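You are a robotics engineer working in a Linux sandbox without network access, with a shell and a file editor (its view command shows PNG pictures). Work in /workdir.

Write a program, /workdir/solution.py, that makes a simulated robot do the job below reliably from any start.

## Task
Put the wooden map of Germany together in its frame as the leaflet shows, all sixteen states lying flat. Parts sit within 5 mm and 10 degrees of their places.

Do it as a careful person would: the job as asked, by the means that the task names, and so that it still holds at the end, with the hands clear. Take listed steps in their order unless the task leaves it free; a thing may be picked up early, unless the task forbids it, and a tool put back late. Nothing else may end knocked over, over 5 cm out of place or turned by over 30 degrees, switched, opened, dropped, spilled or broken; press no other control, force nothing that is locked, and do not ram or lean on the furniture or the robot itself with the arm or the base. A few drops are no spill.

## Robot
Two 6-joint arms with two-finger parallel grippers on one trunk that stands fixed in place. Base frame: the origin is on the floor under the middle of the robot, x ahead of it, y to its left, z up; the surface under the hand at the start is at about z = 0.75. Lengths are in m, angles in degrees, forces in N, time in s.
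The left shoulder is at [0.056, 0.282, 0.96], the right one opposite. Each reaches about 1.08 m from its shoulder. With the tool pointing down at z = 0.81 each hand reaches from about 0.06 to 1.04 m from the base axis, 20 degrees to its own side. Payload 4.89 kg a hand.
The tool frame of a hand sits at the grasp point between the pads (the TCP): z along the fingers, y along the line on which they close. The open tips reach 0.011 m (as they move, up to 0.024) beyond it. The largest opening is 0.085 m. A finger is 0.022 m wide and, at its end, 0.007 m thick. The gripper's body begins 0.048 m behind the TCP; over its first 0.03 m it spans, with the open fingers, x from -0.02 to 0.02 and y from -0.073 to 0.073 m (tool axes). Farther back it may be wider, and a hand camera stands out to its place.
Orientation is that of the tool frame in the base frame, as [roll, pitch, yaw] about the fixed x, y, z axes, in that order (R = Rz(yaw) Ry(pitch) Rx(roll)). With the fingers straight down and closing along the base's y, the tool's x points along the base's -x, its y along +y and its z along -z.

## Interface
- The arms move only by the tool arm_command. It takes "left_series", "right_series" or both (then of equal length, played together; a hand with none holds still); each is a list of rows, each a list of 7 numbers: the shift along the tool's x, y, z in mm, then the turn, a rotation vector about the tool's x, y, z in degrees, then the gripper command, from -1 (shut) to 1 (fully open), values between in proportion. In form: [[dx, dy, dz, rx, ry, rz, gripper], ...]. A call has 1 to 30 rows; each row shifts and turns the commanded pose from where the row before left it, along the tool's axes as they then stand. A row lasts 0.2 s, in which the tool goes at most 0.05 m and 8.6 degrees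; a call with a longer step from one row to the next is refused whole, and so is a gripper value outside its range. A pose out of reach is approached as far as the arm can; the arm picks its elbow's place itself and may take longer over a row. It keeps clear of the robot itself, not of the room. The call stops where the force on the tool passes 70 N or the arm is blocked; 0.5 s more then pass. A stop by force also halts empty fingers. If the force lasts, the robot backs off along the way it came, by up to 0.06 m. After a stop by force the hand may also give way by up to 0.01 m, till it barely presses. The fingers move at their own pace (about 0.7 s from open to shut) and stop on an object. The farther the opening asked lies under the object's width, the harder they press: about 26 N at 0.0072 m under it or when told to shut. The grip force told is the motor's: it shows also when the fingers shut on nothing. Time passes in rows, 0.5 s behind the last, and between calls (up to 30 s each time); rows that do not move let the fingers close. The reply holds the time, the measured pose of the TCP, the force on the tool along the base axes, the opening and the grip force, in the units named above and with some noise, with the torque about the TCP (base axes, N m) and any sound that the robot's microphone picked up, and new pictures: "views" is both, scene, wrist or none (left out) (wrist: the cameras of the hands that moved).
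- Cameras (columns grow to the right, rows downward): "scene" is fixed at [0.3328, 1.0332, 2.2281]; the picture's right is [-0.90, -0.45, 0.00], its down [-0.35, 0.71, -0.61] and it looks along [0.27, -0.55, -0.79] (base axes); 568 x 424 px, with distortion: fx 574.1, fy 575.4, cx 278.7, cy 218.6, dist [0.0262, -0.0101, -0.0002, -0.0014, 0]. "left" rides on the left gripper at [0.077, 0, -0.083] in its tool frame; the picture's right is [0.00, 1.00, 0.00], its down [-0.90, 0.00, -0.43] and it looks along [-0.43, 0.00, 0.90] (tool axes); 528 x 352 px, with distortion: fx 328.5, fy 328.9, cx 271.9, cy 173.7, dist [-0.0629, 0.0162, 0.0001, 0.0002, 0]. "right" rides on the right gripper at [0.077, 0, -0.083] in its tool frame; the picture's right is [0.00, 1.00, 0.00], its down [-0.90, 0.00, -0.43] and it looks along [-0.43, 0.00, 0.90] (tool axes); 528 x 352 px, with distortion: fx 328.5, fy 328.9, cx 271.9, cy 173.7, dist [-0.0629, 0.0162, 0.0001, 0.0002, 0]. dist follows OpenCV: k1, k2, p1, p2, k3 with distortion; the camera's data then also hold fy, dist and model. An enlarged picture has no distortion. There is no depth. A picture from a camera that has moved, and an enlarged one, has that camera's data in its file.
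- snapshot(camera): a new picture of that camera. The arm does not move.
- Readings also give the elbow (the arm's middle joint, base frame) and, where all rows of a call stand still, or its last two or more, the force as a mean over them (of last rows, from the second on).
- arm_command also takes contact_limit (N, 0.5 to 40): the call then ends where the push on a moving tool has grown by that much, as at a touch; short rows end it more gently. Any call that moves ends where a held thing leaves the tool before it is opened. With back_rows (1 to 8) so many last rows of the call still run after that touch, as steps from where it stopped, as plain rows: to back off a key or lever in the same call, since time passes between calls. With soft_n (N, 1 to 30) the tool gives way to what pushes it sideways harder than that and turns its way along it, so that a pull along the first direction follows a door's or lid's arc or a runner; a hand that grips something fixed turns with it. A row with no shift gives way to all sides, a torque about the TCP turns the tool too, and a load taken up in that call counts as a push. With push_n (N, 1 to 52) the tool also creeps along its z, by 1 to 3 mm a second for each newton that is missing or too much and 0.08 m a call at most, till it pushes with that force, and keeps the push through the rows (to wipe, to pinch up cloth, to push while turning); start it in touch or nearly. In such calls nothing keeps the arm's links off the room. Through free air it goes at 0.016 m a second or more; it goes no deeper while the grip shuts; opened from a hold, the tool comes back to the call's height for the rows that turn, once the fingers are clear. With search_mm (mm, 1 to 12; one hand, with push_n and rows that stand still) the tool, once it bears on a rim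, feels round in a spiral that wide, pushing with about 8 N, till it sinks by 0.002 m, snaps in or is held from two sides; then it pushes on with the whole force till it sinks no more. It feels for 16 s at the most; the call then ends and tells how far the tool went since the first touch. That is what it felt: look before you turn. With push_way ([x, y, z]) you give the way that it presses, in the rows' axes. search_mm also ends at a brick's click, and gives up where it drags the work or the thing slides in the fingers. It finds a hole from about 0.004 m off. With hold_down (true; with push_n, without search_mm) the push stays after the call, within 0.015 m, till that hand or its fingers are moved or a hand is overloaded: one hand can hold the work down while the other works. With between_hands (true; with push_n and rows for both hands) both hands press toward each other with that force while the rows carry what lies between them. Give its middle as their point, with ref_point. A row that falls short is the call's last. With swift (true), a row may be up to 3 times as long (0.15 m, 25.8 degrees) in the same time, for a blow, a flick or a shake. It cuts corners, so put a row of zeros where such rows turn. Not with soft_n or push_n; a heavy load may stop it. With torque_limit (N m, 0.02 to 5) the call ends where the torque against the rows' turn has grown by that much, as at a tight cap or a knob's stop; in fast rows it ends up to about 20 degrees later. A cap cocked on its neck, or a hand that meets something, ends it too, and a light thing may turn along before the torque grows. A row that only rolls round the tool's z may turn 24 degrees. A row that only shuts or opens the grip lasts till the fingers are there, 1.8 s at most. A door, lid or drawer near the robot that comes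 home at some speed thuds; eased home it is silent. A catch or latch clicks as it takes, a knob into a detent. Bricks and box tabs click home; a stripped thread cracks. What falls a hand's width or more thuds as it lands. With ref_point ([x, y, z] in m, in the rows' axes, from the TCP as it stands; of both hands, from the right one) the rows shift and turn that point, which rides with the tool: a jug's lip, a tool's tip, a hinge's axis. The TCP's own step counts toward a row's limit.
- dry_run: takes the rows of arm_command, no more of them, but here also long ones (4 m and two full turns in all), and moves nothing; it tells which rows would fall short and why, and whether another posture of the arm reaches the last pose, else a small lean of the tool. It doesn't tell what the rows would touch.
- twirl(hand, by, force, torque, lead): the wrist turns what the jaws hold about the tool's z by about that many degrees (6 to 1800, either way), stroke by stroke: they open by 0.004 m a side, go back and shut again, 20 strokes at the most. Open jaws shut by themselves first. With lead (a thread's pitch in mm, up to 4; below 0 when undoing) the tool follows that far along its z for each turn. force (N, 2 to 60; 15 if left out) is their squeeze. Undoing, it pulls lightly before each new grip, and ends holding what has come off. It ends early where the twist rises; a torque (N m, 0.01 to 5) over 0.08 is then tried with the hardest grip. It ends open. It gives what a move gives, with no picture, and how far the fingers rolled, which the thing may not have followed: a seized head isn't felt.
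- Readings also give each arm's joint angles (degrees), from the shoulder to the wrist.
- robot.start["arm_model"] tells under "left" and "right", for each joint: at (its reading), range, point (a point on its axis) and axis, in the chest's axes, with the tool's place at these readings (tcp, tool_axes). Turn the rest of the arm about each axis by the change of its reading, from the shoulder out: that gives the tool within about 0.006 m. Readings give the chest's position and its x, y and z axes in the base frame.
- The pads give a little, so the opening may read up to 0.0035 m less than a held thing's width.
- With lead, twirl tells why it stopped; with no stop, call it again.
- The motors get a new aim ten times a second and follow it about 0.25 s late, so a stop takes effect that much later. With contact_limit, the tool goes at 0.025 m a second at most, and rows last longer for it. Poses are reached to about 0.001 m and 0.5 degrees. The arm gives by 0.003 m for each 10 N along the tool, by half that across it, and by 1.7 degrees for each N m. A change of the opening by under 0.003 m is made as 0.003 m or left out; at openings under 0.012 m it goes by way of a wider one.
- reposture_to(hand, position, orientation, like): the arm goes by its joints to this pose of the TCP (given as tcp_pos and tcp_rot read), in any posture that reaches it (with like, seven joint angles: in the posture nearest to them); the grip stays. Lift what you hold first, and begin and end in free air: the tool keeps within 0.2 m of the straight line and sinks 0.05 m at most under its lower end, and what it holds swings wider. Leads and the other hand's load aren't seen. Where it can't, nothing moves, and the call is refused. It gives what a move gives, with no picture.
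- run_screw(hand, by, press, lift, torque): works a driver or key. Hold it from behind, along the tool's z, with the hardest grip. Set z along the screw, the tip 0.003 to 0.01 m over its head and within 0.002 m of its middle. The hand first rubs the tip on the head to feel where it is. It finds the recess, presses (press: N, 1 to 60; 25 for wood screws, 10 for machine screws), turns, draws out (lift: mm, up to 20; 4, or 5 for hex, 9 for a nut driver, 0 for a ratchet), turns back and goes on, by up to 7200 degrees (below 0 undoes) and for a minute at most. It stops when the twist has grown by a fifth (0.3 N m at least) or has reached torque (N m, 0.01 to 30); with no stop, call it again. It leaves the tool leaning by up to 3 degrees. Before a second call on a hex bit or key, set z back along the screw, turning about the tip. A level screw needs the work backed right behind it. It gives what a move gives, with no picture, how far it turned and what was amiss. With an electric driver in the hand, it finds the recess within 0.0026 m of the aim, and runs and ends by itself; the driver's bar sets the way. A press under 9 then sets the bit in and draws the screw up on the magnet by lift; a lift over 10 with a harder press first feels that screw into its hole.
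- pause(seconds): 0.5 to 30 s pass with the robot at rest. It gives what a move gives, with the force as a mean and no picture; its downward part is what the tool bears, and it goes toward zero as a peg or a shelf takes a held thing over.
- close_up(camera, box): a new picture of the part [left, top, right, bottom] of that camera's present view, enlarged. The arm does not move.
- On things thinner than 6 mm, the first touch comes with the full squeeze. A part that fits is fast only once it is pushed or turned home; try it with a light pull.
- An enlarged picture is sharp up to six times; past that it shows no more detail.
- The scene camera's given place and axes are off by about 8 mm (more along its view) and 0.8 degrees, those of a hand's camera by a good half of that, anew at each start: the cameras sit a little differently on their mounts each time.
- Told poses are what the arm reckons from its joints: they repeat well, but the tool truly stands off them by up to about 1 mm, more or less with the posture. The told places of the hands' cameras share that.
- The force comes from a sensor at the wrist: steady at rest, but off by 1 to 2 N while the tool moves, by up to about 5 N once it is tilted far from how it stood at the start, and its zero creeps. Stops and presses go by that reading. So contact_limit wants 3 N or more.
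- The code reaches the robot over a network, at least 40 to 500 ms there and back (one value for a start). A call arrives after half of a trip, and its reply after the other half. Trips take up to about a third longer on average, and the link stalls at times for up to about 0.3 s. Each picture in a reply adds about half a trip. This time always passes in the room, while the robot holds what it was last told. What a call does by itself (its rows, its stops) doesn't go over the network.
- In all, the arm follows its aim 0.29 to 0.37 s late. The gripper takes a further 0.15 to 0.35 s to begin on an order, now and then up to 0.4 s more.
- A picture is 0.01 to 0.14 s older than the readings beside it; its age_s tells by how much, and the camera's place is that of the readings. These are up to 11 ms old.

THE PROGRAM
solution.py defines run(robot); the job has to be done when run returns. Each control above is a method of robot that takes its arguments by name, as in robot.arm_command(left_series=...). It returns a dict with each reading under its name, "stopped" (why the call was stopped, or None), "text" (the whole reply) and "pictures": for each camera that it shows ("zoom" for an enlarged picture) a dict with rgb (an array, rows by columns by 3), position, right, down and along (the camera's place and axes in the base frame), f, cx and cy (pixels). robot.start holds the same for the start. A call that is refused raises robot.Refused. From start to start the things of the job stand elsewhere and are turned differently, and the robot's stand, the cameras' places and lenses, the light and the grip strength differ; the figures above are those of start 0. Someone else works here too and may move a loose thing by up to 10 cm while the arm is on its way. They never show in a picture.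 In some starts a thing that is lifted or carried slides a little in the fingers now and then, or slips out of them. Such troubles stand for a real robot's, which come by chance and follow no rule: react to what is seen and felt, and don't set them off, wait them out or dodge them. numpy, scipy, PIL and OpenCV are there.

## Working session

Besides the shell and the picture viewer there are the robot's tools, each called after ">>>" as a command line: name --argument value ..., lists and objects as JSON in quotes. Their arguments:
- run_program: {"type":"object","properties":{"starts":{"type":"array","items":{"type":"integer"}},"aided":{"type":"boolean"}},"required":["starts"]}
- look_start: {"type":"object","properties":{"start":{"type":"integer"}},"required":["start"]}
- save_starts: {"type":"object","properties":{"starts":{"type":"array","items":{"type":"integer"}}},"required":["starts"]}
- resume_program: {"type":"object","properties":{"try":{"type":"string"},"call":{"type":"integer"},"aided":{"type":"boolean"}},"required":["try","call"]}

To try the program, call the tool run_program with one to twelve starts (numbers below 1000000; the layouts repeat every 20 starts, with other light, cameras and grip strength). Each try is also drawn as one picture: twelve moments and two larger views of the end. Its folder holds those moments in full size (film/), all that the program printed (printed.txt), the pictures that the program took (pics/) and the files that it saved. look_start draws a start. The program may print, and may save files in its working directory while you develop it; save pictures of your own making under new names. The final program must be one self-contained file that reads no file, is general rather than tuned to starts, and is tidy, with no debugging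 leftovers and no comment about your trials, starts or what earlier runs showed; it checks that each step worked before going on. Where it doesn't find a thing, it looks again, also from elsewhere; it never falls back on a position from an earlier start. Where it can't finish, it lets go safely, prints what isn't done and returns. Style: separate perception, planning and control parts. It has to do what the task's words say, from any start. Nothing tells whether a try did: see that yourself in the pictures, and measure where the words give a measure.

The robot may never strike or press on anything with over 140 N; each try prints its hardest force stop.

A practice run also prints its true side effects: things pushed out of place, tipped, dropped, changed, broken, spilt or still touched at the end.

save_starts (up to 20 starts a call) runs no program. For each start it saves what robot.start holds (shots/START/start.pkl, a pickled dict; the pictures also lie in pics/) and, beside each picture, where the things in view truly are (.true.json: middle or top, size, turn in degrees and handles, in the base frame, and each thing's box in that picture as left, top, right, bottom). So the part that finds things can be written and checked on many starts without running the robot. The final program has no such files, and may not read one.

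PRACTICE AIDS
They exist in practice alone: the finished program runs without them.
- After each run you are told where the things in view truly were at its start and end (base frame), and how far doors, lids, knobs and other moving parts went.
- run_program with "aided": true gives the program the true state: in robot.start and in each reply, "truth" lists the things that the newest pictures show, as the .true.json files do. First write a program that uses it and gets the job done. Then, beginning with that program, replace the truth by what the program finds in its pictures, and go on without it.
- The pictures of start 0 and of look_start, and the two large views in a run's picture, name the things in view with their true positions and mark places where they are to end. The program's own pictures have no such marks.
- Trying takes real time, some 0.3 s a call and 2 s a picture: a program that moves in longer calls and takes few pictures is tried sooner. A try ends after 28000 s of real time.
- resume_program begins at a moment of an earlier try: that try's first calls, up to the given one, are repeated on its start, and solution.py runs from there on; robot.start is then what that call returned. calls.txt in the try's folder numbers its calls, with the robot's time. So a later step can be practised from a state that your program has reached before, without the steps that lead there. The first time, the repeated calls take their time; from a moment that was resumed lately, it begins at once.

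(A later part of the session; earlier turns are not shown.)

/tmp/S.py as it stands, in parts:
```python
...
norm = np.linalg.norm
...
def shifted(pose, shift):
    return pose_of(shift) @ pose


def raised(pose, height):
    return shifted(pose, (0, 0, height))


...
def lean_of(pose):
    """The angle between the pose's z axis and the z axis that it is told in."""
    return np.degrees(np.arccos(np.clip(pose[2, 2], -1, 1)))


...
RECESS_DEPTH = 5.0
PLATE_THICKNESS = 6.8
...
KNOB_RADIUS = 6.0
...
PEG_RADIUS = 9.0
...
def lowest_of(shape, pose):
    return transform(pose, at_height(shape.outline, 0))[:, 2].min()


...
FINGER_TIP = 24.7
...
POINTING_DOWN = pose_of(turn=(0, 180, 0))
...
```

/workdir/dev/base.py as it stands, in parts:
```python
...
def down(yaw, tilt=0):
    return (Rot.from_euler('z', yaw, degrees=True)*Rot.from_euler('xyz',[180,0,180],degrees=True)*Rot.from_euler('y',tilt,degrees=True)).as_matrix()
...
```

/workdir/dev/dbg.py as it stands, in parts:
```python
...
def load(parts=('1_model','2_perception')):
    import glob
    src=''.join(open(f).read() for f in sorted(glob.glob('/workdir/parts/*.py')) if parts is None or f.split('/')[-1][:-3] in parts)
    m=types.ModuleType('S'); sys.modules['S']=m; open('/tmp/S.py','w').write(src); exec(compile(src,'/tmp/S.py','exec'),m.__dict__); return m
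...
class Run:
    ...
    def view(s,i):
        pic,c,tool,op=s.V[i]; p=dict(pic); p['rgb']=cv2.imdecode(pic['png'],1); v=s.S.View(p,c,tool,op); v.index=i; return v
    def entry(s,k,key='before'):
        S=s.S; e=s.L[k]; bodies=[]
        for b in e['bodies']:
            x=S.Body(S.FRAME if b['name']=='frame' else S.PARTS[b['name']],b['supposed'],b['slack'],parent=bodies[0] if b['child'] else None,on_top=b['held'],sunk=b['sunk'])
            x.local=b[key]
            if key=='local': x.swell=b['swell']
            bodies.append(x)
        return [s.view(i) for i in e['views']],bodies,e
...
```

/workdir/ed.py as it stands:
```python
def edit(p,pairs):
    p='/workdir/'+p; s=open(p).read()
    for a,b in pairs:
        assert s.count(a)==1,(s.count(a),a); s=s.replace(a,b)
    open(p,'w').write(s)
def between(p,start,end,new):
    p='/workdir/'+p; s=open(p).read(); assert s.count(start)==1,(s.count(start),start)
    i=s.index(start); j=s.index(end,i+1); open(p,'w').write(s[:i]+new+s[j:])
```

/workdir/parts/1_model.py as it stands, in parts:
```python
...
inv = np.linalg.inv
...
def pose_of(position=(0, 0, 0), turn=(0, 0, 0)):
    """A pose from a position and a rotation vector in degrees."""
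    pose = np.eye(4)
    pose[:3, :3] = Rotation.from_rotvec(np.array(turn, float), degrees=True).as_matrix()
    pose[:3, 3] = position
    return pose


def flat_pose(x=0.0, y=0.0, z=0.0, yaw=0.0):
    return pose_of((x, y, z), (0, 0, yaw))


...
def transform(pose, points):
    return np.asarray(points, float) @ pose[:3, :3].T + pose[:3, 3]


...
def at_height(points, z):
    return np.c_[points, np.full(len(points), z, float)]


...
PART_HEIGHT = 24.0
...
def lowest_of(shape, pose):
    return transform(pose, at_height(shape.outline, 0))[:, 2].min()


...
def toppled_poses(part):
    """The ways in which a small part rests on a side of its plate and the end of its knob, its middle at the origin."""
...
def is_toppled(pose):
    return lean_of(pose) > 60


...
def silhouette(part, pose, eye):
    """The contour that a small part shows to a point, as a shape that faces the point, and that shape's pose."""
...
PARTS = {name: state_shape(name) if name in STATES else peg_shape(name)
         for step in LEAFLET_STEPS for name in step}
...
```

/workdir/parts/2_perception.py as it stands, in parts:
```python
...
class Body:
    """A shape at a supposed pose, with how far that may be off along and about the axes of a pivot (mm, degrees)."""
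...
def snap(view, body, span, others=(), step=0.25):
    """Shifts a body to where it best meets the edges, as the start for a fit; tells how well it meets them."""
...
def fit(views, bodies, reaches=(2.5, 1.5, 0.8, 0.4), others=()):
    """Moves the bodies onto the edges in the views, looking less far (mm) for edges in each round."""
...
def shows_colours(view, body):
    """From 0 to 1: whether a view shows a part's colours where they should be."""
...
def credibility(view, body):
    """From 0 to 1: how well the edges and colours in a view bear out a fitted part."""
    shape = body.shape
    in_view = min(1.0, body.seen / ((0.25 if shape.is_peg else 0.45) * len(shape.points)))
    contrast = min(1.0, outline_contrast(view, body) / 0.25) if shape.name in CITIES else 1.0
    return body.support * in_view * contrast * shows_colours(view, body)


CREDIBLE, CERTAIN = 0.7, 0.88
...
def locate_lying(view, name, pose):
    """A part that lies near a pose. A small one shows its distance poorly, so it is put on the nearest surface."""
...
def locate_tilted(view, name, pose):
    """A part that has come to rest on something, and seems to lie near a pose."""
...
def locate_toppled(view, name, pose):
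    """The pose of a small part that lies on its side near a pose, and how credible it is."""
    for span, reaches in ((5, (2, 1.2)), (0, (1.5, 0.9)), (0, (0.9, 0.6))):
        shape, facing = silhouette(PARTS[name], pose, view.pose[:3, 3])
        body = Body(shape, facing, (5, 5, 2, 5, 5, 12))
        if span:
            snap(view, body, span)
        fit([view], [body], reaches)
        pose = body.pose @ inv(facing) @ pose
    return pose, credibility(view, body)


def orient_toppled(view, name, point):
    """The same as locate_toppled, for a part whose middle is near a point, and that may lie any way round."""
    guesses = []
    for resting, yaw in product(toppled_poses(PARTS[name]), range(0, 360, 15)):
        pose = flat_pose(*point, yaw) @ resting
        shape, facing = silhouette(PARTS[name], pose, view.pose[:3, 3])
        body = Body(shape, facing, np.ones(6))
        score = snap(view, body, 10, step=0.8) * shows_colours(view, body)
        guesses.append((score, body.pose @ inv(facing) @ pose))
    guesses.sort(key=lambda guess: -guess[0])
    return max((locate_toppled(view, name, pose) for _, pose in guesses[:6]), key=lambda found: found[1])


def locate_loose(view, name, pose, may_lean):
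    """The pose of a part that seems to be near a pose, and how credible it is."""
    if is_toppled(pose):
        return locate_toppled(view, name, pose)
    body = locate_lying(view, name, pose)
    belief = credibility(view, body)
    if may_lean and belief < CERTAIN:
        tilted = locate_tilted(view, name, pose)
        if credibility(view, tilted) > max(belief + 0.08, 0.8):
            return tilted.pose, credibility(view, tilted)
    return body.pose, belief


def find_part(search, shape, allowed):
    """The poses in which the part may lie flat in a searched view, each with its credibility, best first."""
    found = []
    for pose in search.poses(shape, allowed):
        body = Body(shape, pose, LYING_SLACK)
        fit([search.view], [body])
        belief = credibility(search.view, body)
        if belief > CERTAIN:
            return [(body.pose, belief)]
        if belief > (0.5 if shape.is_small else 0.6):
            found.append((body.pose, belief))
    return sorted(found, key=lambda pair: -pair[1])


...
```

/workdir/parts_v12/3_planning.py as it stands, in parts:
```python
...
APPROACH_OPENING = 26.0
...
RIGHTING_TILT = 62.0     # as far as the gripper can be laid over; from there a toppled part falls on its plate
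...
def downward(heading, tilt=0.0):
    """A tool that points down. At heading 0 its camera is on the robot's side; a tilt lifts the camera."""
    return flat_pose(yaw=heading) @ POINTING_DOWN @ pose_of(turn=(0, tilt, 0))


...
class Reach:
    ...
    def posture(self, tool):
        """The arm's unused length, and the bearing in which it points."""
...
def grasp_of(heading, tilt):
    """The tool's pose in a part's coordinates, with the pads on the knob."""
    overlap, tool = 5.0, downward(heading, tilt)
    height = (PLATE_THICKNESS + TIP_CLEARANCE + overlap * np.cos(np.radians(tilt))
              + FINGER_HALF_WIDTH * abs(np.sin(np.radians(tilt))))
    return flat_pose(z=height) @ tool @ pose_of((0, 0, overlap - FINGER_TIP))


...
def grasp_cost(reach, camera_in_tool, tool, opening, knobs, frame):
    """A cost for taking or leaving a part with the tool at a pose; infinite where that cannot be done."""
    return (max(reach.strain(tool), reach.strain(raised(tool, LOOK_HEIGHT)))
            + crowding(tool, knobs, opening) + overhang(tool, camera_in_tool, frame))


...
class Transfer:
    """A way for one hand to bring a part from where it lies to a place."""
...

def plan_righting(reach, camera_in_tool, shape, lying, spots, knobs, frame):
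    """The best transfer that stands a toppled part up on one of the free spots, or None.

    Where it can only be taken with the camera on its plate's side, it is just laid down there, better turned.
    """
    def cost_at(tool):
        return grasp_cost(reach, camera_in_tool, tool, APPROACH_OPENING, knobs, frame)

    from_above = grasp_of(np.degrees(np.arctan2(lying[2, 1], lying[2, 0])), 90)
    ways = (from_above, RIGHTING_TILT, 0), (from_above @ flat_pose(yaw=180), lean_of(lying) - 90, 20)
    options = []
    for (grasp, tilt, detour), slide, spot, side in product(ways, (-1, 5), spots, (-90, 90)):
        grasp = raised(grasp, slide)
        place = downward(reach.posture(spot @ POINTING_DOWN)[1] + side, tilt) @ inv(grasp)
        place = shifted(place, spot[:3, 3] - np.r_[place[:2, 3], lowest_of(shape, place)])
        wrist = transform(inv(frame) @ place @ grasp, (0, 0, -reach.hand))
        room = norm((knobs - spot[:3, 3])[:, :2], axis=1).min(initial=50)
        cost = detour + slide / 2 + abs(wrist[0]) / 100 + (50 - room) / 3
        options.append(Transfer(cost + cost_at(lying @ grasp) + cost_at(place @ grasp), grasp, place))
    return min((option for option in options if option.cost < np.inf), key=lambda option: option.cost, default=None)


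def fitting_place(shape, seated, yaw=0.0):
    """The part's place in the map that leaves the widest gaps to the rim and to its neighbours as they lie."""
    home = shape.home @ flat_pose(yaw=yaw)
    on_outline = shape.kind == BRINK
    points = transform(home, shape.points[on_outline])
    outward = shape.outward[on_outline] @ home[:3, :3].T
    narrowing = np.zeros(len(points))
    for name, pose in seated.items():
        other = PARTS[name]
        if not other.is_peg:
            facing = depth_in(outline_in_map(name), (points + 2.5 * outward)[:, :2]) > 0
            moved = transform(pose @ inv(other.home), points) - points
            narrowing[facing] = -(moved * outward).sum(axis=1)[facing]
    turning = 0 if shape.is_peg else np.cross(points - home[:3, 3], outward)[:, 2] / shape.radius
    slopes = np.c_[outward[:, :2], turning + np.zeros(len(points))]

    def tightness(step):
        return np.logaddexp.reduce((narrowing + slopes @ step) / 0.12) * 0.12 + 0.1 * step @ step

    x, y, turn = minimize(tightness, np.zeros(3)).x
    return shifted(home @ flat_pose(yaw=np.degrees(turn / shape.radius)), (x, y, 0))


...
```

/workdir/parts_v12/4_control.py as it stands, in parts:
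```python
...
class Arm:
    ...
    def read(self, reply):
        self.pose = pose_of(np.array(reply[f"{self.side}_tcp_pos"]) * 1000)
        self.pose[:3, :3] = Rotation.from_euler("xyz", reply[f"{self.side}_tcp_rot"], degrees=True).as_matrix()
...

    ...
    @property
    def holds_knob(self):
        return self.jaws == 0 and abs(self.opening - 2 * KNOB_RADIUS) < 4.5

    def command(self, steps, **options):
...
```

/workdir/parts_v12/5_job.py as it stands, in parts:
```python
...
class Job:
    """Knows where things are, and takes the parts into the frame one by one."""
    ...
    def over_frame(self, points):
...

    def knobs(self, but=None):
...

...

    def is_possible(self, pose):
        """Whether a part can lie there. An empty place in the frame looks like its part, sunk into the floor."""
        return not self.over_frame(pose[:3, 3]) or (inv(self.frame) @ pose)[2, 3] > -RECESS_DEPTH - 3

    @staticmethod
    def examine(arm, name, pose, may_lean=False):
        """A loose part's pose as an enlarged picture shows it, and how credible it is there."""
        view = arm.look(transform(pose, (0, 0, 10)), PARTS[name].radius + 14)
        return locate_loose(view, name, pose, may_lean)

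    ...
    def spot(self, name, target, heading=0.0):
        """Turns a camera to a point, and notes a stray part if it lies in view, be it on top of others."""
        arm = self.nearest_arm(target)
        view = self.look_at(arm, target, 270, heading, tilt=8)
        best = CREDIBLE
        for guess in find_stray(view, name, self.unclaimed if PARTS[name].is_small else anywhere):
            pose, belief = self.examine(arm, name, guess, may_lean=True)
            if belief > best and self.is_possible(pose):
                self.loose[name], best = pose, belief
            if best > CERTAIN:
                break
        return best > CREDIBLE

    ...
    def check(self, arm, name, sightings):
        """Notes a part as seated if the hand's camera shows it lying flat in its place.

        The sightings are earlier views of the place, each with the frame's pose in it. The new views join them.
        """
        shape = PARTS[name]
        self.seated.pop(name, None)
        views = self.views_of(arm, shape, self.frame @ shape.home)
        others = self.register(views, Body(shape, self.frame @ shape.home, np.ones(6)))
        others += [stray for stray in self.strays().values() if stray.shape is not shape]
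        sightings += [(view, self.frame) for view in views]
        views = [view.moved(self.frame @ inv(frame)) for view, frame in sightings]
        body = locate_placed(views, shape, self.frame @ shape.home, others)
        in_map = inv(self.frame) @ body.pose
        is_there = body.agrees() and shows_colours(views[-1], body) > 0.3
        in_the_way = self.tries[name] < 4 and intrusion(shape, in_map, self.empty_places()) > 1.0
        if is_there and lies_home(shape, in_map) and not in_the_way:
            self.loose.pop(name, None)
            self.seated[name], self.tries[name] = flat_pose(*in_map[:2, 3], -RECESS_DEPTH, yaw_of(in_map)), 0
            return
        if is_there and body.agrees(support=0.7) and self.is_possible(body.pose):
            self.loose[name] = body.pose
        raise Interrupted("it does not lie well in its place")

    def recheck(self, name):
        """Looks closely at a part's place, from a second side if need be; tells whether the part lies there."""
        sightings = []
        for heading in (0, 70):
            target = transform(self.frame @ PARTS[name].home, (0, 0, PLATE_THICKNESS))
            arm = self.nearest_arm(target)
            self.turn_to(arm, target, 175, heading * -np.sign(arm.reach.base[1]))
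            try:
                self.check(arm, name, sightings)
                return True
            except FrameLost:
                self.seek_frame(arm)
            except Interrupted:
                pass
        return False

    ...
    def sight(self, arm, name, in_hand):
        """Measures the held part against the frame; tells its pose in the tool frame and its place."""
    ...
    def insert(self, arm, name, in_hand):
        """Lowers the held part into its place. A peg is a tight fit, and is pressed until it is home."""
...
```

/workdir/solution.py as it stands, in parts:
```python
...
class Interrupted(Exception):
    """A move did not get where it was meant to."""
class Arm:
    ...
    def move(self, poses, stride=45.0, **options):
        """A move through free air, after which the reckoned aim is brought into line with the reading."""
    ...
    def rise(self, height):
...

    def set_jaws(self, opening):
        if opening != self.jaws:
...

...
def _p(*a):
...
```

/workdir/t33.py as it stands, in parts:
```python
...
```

View /workdir/v/a.png

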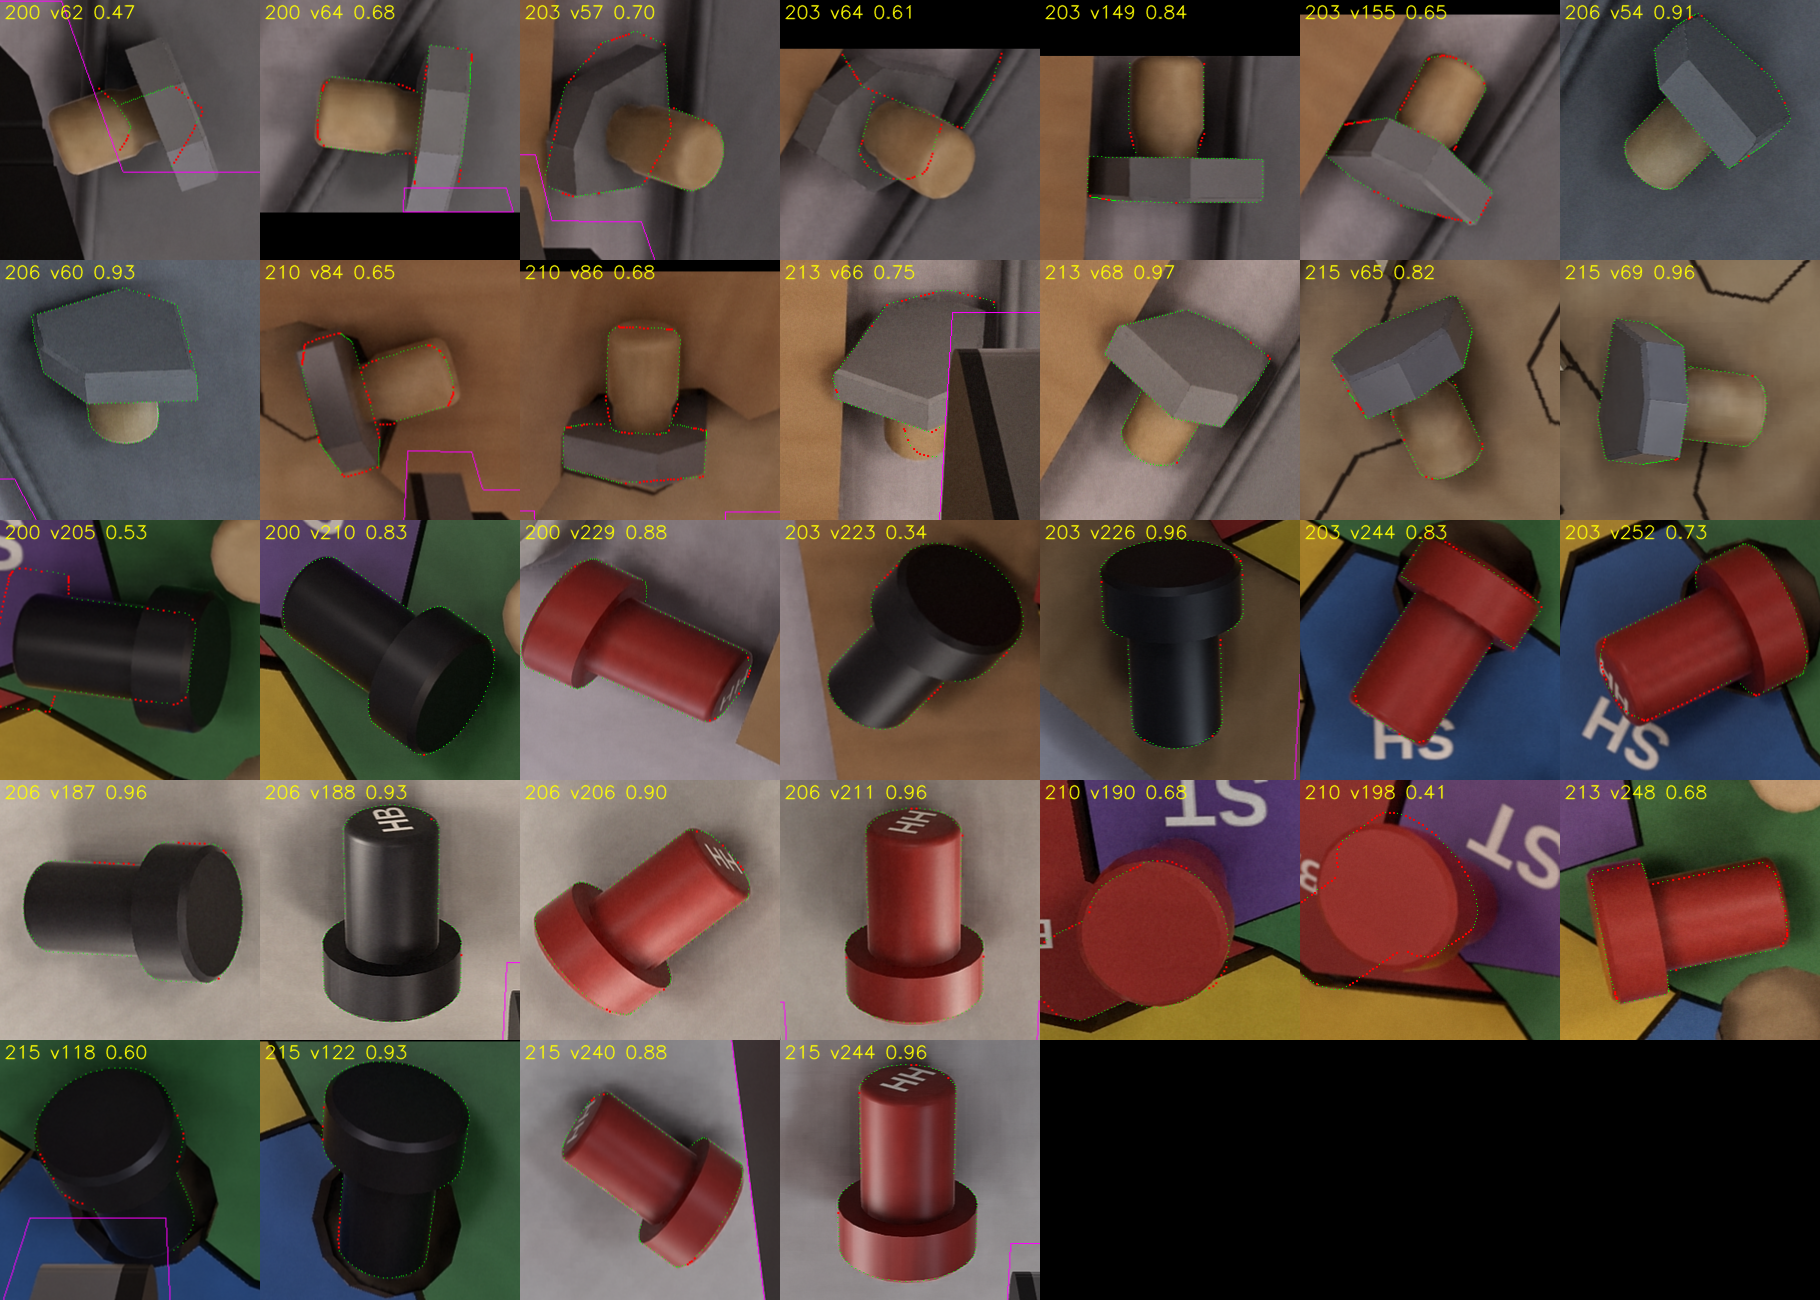

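```bash
cd /workdir && python3 - <<'E'
from ed import *
edit('parts/1_model.py',[
('''    return transform(pose, at_height(shape.outline, 0))[:, 2].min()
''','''    return transform(pose, np.vstack([at_height(shape.outline, 0), (0, 0, PART_HEIGHT)]))[:, 2].min()
'''),
])
between('parts/2_perception.py','def orient_toppled(','def find_part(','''def orient_toppled(view, name, point):
    """The same as locate_toppled, for a part whose middle is near a point, and that may lie any way round."""
    part, guesses = PARTS[name], []
    dips = (-25, 0, 25, 80) if part.is_peg else (-20, 0)
    for resting, dip, yaw in product(toppled_poses(part), dips, range(0, 360, 20)):
        pose = flat_pose(*point, yaw) @ pose_of(turn=(0, dip, 0)) @ resting
        shape, facing = silhouette(part, pose, view.pose[:3, 3])
        body = Body(shape, facing, np.ones(6))
        score = snap(view, body, 10, step=0.8) * shows_colours(view, body)
        guesses.append((score, body.pose @ inv(facing) @ pose))
    guesses.sort(key=lambda guess: -guess[0])
    return max((locate_toppled(view, name, pose) for _, pose in guesses[:8]), key=lambda found: found[1])


def locate_loose(view, name, pose):
    """The pose of a part that is near a pose, and how credible it is."""
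    if is_toppled(pose):
        return locate_toppled(view, name, pose)
    body = locate_lying(view, name, pose)
    return body.pose, credibility(view, body)


def locate_fallen(view, name, pose):
    """The same for a part that only seems to be there, and that may well lean or lie on its side."""
    def rivals():
        if not is_toppled(pose):
            tilted = locate_tilted(view, name, pose)
            yield tilted.pose, credibility(view, tilted)
        if PARTS[name].is_small:
            yield orient_toppled(view, name, transform(pose, (0, 0, PART_HEIGHT / 2)))

    best = (pose, 0.0) if is_toppled(pose) else locate_loose(view, name, pose)
    if best[1] > CERTAIN:
        return best
    return max([best, *(rival for rival in rivals() if rival[1] > max(best[1] + 0.08, 0.8))], key=lambda pair: pair[1])


''')
edit('parts/2_perception.py',[('body = Body(shape, facing, (5, 5, 2, 5, 5, 12))','body = Body(shape, facing, (5, 5, 4, 6, 6, 12))')])
E
python3 t33.py 0 17 | sed 's/ err.*\[/ [/' | paste -sd' ' | sed 's/ \([0-9][0-9][0-9] [A-Z]\)/\n\1/g; s/  */ /g; s/cred //g; s/\.0\([],]\)/\1/g; s/ [0-9.]*s / /g'
```

```text
200 Saar 93: v62 0.82 lean 95 az -65 [-1, -1, -2] v64 0.72 lean 97 az -65 [-0, 1, -5]
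203 Saar 37: v57 0.70 lean 105 az 62 [0, -1, 3] v64 0.60 lean 109 az 18 [-4, -2, -1] v69 0.68 lean 86 az 58 [-0, -1, 2]
203 Saar 110: v149 0.85 lean 109 az 180 [-2, -1, 3] v155 0.70 lean 112 az 179 [0, 1, -8] v157 0.69 lean 110 az -180 [2, 0, -5] v160 0.83 lean 111 az 179 [-0, -0, -2]
206 Saar 105: v54 0.91 lean 106 az -11 [0, -0, -5] v60 0.93 lean 106 az -11 [1, 0, -5] v64 0.70 lean 104 az -12 [7, -1, -3] v66 0.95 lean 106 az -11 [0, -0, -5]
210 Saar 86: v84 0.72 lean 85 az 110 [-0, -1, -1] v86 0.89 lean 84 az 110 [-1, -1, 0] v88 0.63 lean 87 az 112 [0, 1, -1]
213 Saar 112: v66 0.70 lean 97 az 1 [-1, 2, 1] v68 0.96 lean 112 az 3 [1, 2, -1] v73 0.59 lean 111 az 23 [-6, 4, 9] v79 0.96 lean 112 az 3 [1, 1, -0]
215 Saar 109: v65 0.82 lean 109 az 50 [2, -0, -1] v69 0.96 lean 109 az 50 [2, -1, -0] v72 0.69 lean 94 az 51 [3, 0, 0] v77 0.40 lean 105 az 5 [-6, -3, -2]
200 Brem 101: v205 0.55 lean 124 az -101 [-1, -2, 6] v210 0.84 lean 100 az -94 [-0, -1, 1] v213 0.88 lean 101 az -94 [-0, -0, -1] v218 0.03 lean 92 az -18 [-4, -10, -9]
200 Hamb 101: v229 0.89 lean 99 az 88 [2, -2, -2]
203 Brem 101: v223 0.54 lean 130 az -47 [1, -1, -9] v226 0.96 lean 101 az -46 [0, 0, 1] v228 0.95 lean 101 az -46 [0, 0, 0] v230 0.85 lean 99 az -47 [-1, 1, -2] v236 0.97 lean 77 az -49 [2, 1, -1] v238 0.79 lean 160 az -54 [-3, 5, -8]
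203 Hamb 69: v244 0.87 lean 72 az -35 [1, 1, -4] v252 0.73 lean 78 az -35 [-1, 1, -1]
206 Brem 101: v187 0.96 lean 100 az -90 [-1, 0, 2] v188 0.92 lean 100 az -90 [-0, -0, -1] v190 0.89 lean 101 az -90 [0, -0, -1] v194 0.91 lean 100 az -90 [-0, -0, -1] v196 0.86 lean 102 az -91 [1, -0, -1] v200 0.93 lean 102 az -92 [1, -0, -2]
206 Hamb 101: v206 0.90 lean 103 az 125 [0, 0, -1] v211 0.95 lean 102 az 125 [0, 0, -0] v214 0.93 lean 104 az 123 [2, -0, -5] v217 0.94 lean 102 az 124 [-0, -0, -0] v221 0.82 lean 105 az 123 [1, -0, -4]
210 Hamb 180: v190 0.84 lean 175 az 13 [5, -2, -13] v198 0.81 lean 172 az 117 [4, -10, -24] v201 0.82 lean 170 az 165 [8, -3, -18] v206 0.75 lean 133 az -39 [6, -6, -15]
213 Hamb 101: v248 0.77 lean 95 az 100 [2, 0, -3]
215 Brem 126: v118 0.76 lean 124 az 13 [1, -0, 1] v122 0.85 lean 125 az 13 [1, 1, 1] v126 0.86 lean 126 az 12 [1, 1, 1] v129 0.72 lean 120 az 1 [2, -1, -1]
215 Hamb 101: v240 0.87 lean 124 az -110 [4, -0, -5] v244 0.96 lean 101 az -124 [0, -1, -0]
```

```bash
cd /workdir && python3 - <<'E'
from ed import *
between('parts/2_perception.py','def orient_toppled(','def locate_loose(','''def orient_toppled(view, name, point):
    """The same as locate_toppled, for a part whose middle is near a point, and that may lie any way round.

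    Two leans can show much the same contour, so the one that the part has on a flat surface is preferred.
    """
    def rough(pose):
        shape, facing = silhouette(part, pose, view.pose[:3, 3])
        body = Body(shape, facing, np.ones(6))
        return snap(view, body, 10, step=0.8) * shows_colours(view, body), body.pose @ inv(facing) @ pose

    part, found = PARTS[name], []
    for dip in (0, -25, 25, 80) if part.is_peg else (0, -20):
        guesses = [rough(flat_pose(*point, yaw) @ pose_of(turn=(0, dip, 0)) @ resting)
                   for resting, yaw in product(toppled_poses(part), range(0, 360, 20))]
        for _, guess in sorted(guesses, key=lambda pair: -pair[0])[:4]:
            pose, belief = locate_toppled(view, name, guess)
            found.append((belief - 0.06 * (dip != 0), pose, belief))
    return max(found, key=lambda entry: entry[0])[1:]


''')
edit('parts/2_perception.py',[('for span, reaches in ((5, (2, 1.2))','for span, reaches in ((8, (2, 1.2))'),
('            snap(view, body, span)\n        fit([view], [body], reaches)','            snap(view, body, span, step=0.5)\n        fit([view], [body], reaches)')])
between('parts/3_planning.py','def plan_righting(','def fitting_place(','''def toppled_grasps(lying):
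    """Grasps from above with the camera toward the knob's end: by the knob, or by the plate if the knob hangs down."""
    if lean_of(lying) < 118:
        return [raised(grasp_of(np.degrees(np.arctan2(lying[2, 1], lying[2, 0])), 90), slide) for slide in (2, 5)]
    plate = transform(lying, (0, 0, PLATE_THICKNESS / 2))
    tool = downward(np.degrees(np.arctan2(-lying[1, 2], -lying[0, 2])))
    return [inv(lying) @ shifted(tool, plate + (0, 0, FINGER_TIP - 5))]


def plan_righting(reach, camera_in_tool, shape, lying, spots, knobs, frame):
    """The best transfer that turns a toppled part toward upright, over one of the free spots, or None.

    Where it can only be taken with the camera on its plate's side, it is just laid down there, better turned.
    """
    def cost_at(tool):
        return grasp_cost(reach, camera_in_tool, tool, APPROACH_OPENING, knobs, frame)

    ways = (0, RIGHTING_TILT, 0), (180, 0, 20)
    options = []
    for grasp, (turn, tilt, detour), spot, side in product(toppled_grasps(lying), ways, spots, (-90, 90)):
        grasp = grasp @ flat_pose(yaw=turn)
        place = downward(reach.posture(spot @ POINTING_DOWN)[1] + side, tilt) @ inv(grasp)
        place = shifted(place, spot[:3, 3] - np.r_[place[:2, 3], lowest_of(shape, place)])
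        wrist = transform(inv(frame) @ place @ grasp, (0, 0, -reach.hand))
        room = norm((knobs - spot[:3, 3])[:, :2], axis=1).min(initial=50)
        cost = detour + grasp[2, 3] / 4 + abs(wrist[0]) / 100 + (50 - room) / 3
        options.append(Transfer(cost + cost_at(lying @ grasp) + cost_at(place @ grasp), grasp, place))
    return min((option for option in options if option.cost < np.inf), key=lambda option: option.cost, default=None)


''')
edit('parts/4_control.py',[('''    def holds_knob(self):
        return self.jaws == 0 and abs(self.opening - 2 * KNOB_RADIUS) < 4.5
''','''    def holds_part(self):
        return self.jaws == 0 and 2 * KNOB_RADIUS - 4.5 < self.opening < 2 * PEG_RADIUS + 1.5
''')])
s=open('parts/5_job.py').read().replace('holds_knob','holds_part'); open('parts/5_job.py','w').write(s)
edit('parts/5_job.py',[
('''    def examine(arm, name, pose, may_lean=False):
''','''    def examine(arm, name, pose, locate=locate_loose):
'''),
('return locate_loose(view, name, pose, may_lean)','return locate(view, name, pose)'),
('self.examine(arm, name, guess, may_lean=True)','self.examine(arm, name, guess, locate_fallen)'),
('if belief > best and self.is_possible(pose):','if belief > best and self.is_possible(name, pose):'),
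('self.is_possible(body.pose)','self.is_possible(name, body.pose)'),
('''    def is_possible(self, pose):
        """Whether a part can lie there. An empty place in the frame looks like its part, sunk into the floor."""
        return not self.over_frame(pose[:3, 3]) or (inv(self.frame) @ pose)[2, 3] > -RECESS_DEPTH - 3
''','''    def is_possible(self, name, pose):
        """Whether a part can lie there: not sunk into the frame, as its empty place looks, nor in another's knob."""
        knob = transform(pose, (0, 0, PART_HEIGHT - 3))
        if PARTS[name].is_small and norm((self.knobs(but=name) - knob)[:, :2], axis=1).min(initial=99) < KNOB_RADIUS:
            return False
        return not self.over_frame(pose[:3, 3]) or (inv(self.frame) @ pose)[2, 3] > -RECESS_DEPTH - 3
'''),
])
E
python3 t33.py 0 17 | sed 's/ err.*\[/ [/' | paste -sd' ' | sed 's/ \([0-9][0-9][0-9] [A-Z]\)/\n\1/g; s/  */ /g; s/cred //g; s/\.0\([],]\)/\1/g; s/ [0-9.]*s / /g'
python3 - <<'E'
import sys; sys.path.insert(0,'/workdir/dev')
from dbg import *
S=load(None)
for dip in (0,17,19,70):
  for az in (30,):
    l=S.flat_pose(700,0,765,az)@S.pose_of(turn=(0,dip,0))@S.toppled_poses(S.PARTS['Berlin'])[0]
    for g in S.toppled_grasps(l):
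        t=l@g; print(dip,round(S.lean_of(l)),'axis',np.round(l[:3,2],2),'toolx',np.round(t[:3,0],2),'toolz',np.round(t[:3,2],2),'tip',np.round(S.transform(np.linalg.inv(l)@t,(0,0,24.7)),1))
E
```

```text
200 Saar 93: v62 0.84 lean 95 az -65 [-2, -2, 0] v64 0.70 lean 100 az -64 [-1, -0, -2]
203 Saar 37: v57 0.70 lean 105 az 62 [0, -1, 3] v64 0.59 lean 107 az 80 [1, -1, 2] v69 0.68 lean 86 az 58 [-0, -1, 2]
203 Saar 110: v149 0.84 lean 110 az 180 [-2, -2, 4] v155 0.70 lean 112 az 179 [0, 1, -8] v157 0.70 lean 110 az -180 [2, 0, -5] v160 0.83 lean 111 az 179 [-0, -0, -2]
206 Saar 105: v54 0.61 lean 106 az -16 [1, 1, -8] v60 0.93 lean 106 az -11 [1, 0, -5] v64 0.69 lean 105 az -12 [5, -1, -4] v66 0.87 lean 106 az -11 [0, -0, -5]
210 Saar 86: v84 0.72 lean 92 az 105 [-3, -1, 5] v86 0.90 lean 84 az 110 [-1, -1, 0] v88 0.67 lean 86 az 106 [0, 0, 2]
213 Saar 112: v66 0.70 lean 97 az 1 [-1, 2, 1] v68 0.96 lean 112 az 3 [1, 2, -1] v73 0.67 lean 100 az 1 [6, 2, -9] v79 0.96 lean 112 az 3 [1, 1, -0]
215 Saar 109: v65 0.82 lean 109 az 50 [2, -0, -1] v69 0.97 lean 109 az 50 [2, -1, -0] v72 0.70 lean 94 az 51 [3, 0, 0] v77 0.40 lean 105 az 5 [-6, -2, -2]
200 Brem 101: v205 0.55 lean 99 az 79 [2, -6, -8] v210 0.82 lean 101 az -94 [-0, -1, 1] v213 0.88 lean 101 az -94 [-0, -1, -1] v218 0.00 lean 99 az -173 [-10, -13, -8]
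200 Hamb 101: v229 0.87 lean 126 az 70 [3, -3, -5]
203 Brem 101: v223 0.54 lean 130 az -47 [1, -1, -9] v226 0.96 lean 101 az -46 [0, 0, 1] v228 0.95 lean 101 az -46 [0, 0, 0] v230 0.85 lean 99 az -46 [-0, 0, -2] v236 0.94 lean 102 az -49 [1, 1, -1] v238 0.79 lean 98 az -49 [1, 2, -2]
203 Hamb 69: v244 0.87 lean 73 az -35 [1, 1, -3] v252 0.68 lean 103 az -36 [-1, 0, -4]
206 Brem 101: v187 0.96 lean 100 az -90 [-1, 0, 2] v188 0.93 lean 100 az -90 [-0, -0, -1] v190 0.93 lean 86 az -95 [0, -0, 0] v194 0.90 lean 100 az -90 [-0, -0, -1] v196 0.84 lean 102 az -91 [2, -0, -2] v200 0.94 lean 102 az -92 [1, -0, -2]
206 Hamb 101: v206 0.92 lean 103 az 125 [0, 0, -1] v211 0.96 lean 102 az 125 [0, 0, -0] v214 0.93 lean 104 az 123 [2, -0, -5] v217 0.93 lean 102 az 124 [-0, -0, -0] v221 0.87 lean 104 az 123 [2, -0, -5]
210 Hamb 180: v190 0.84 lean 175 az 12 [5, -2, -13] v198 0.81 lean 172 az 117 [4, -10, -24] v201 0.83 lean 171 az 166 [8, -3, -17] v206 0.79 lean 134 az -39 [6, -6, -16]
213 Hamb 101: v248 0.78 lean 98 az 99 [2, 0, -3]
215 Brem 126: v118 0.76 lean 124 az 13 [1, -0, 1] v122 0.85 lean 125 az 13 [1, 1, 1] v126 0.96 lean 126 az 12 [1, 1, 1] v129 0.67 lean 120 az 1 [2, -1, -1]
215 Hamb 101: v240 0.81 lean 100 az -125 [1, -1, -2] v244 0.93 lean 101 az -124 [0, -1, -0]
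0 100 axis [ 0.85  0.49 -0.18] toolx [ 0.85  0.49 -0.18] toolz [-0.15 -0.09 -0.98] tip [ 5.  -0.7 22.8]
0 100 axis [ 0.85  0.49 -0.18] toolx [ 0.85  0.49 -0.18] toolz [-0.15 -0.09 -0.98] tip [ 5.  -0.7 25.8]
17 117 axis [ 0.77  0.44 -0.46] toolx [ 0.77  0.44 -0.46] toolz [-0.4  -0.23 -0.89] tip [ 5.  -0.7 22.8]
17 117 axis [ 0.77  0.44 -0.46] toolx [ 0.77  0.44 -0.46] toolz [-0.4  -0.23 -0.89] tip [ 5.  -0.7 25.8]
19 119 axis [ 0.76  0.44 -0.49] toolx [ 0.87  0.5  -0.  ] toolz [-0. -0. -1.] tip [ 4.3 -0.6  5.8]
70 170 axis [ 0.15  0.08 -0.99] toolx [ 0.87  0.5  -0.  ] toolz [-0. -0. -1.] tip [ 0.8 -0.1  8.3]
```

```bash
cd /workdir && python3 - <<'E'
from ed import *
edit('parts/5_job.py',[
('''        """Looks closely at a part's place, from a second side if need be; tells whether the part lies there."""
''','''        """Looks closely at a part's place, and tells whether the part lies there.

        A second look from another side is taken in doubt, and always for a small part, whose height shows poorly.
        """
'''),
('''                self.check(arm, name, sightings)
                return True
''','''                self.check(arm, name, sightings)
                if heading or not PARTS[name].is_small:
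                    return True
'''),
])
E
cat > dev/cock.py <<'E'

# ---- development: let small parts fall from just over their places ----
_DROPPED = []
_insert = Job.insert
def _truth(arm, name):
    t = arm.robot.snapshot(camera="scene").get("truth") or []
    for x in (t["things"] if isinstance(t, dict) else t):
        if x["name"].split()[0] == name.lower().split()[0]:
            _p("   TRUTH", x["name"], x["centre"], "yaw", x["yaw"], "tilt", x["tilt"], x["foot_top_z"])
def _insert2(self, arm, name, in_hand):
    if not PARTS[name].is_small or name in _DROPPED:
        return _insert(self, arm, name, in_hand)
    _DROPPED.append(name)
    self.tries[name] -= 1
    rng = np.random.default_rng(int(abs(self.frame[0, 3]) * 1000) + len(_DROPPED))
    in_hand, place = self.sight(arm, name, in_hand)
    a = rng.uniform(0, 6.28); d = rng.uniform(0.8, 3.5); h = rng.uniform(9, 22)
    arm.move([shifted(place, (d * np.cos(a), d * np.sin(a), h)) @ inv(in_hand)], stride=8)
    arm.set_jaws(25); arm.rise(30); arm.set_jaws(0)
    _p(f"  DROP {name} off {d:.1f} height {h:.0f} view {len(_VIEWS)}")
    _truth(arm, name)
    raise Interrupted("d")
Job.insert = _insert2
_check = Job.check
def _check2(self, arm, name, sightings):
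    try:
        _check(self, arm, name, sightings)
    finally:
        if PARTS[name].is_small and name != "Berlin": _truth(arm, name)
Job.check = _check2
E
./build.sh dev; cat dev/cock.py >> solution.py
```

```text
2051 solution.py
```

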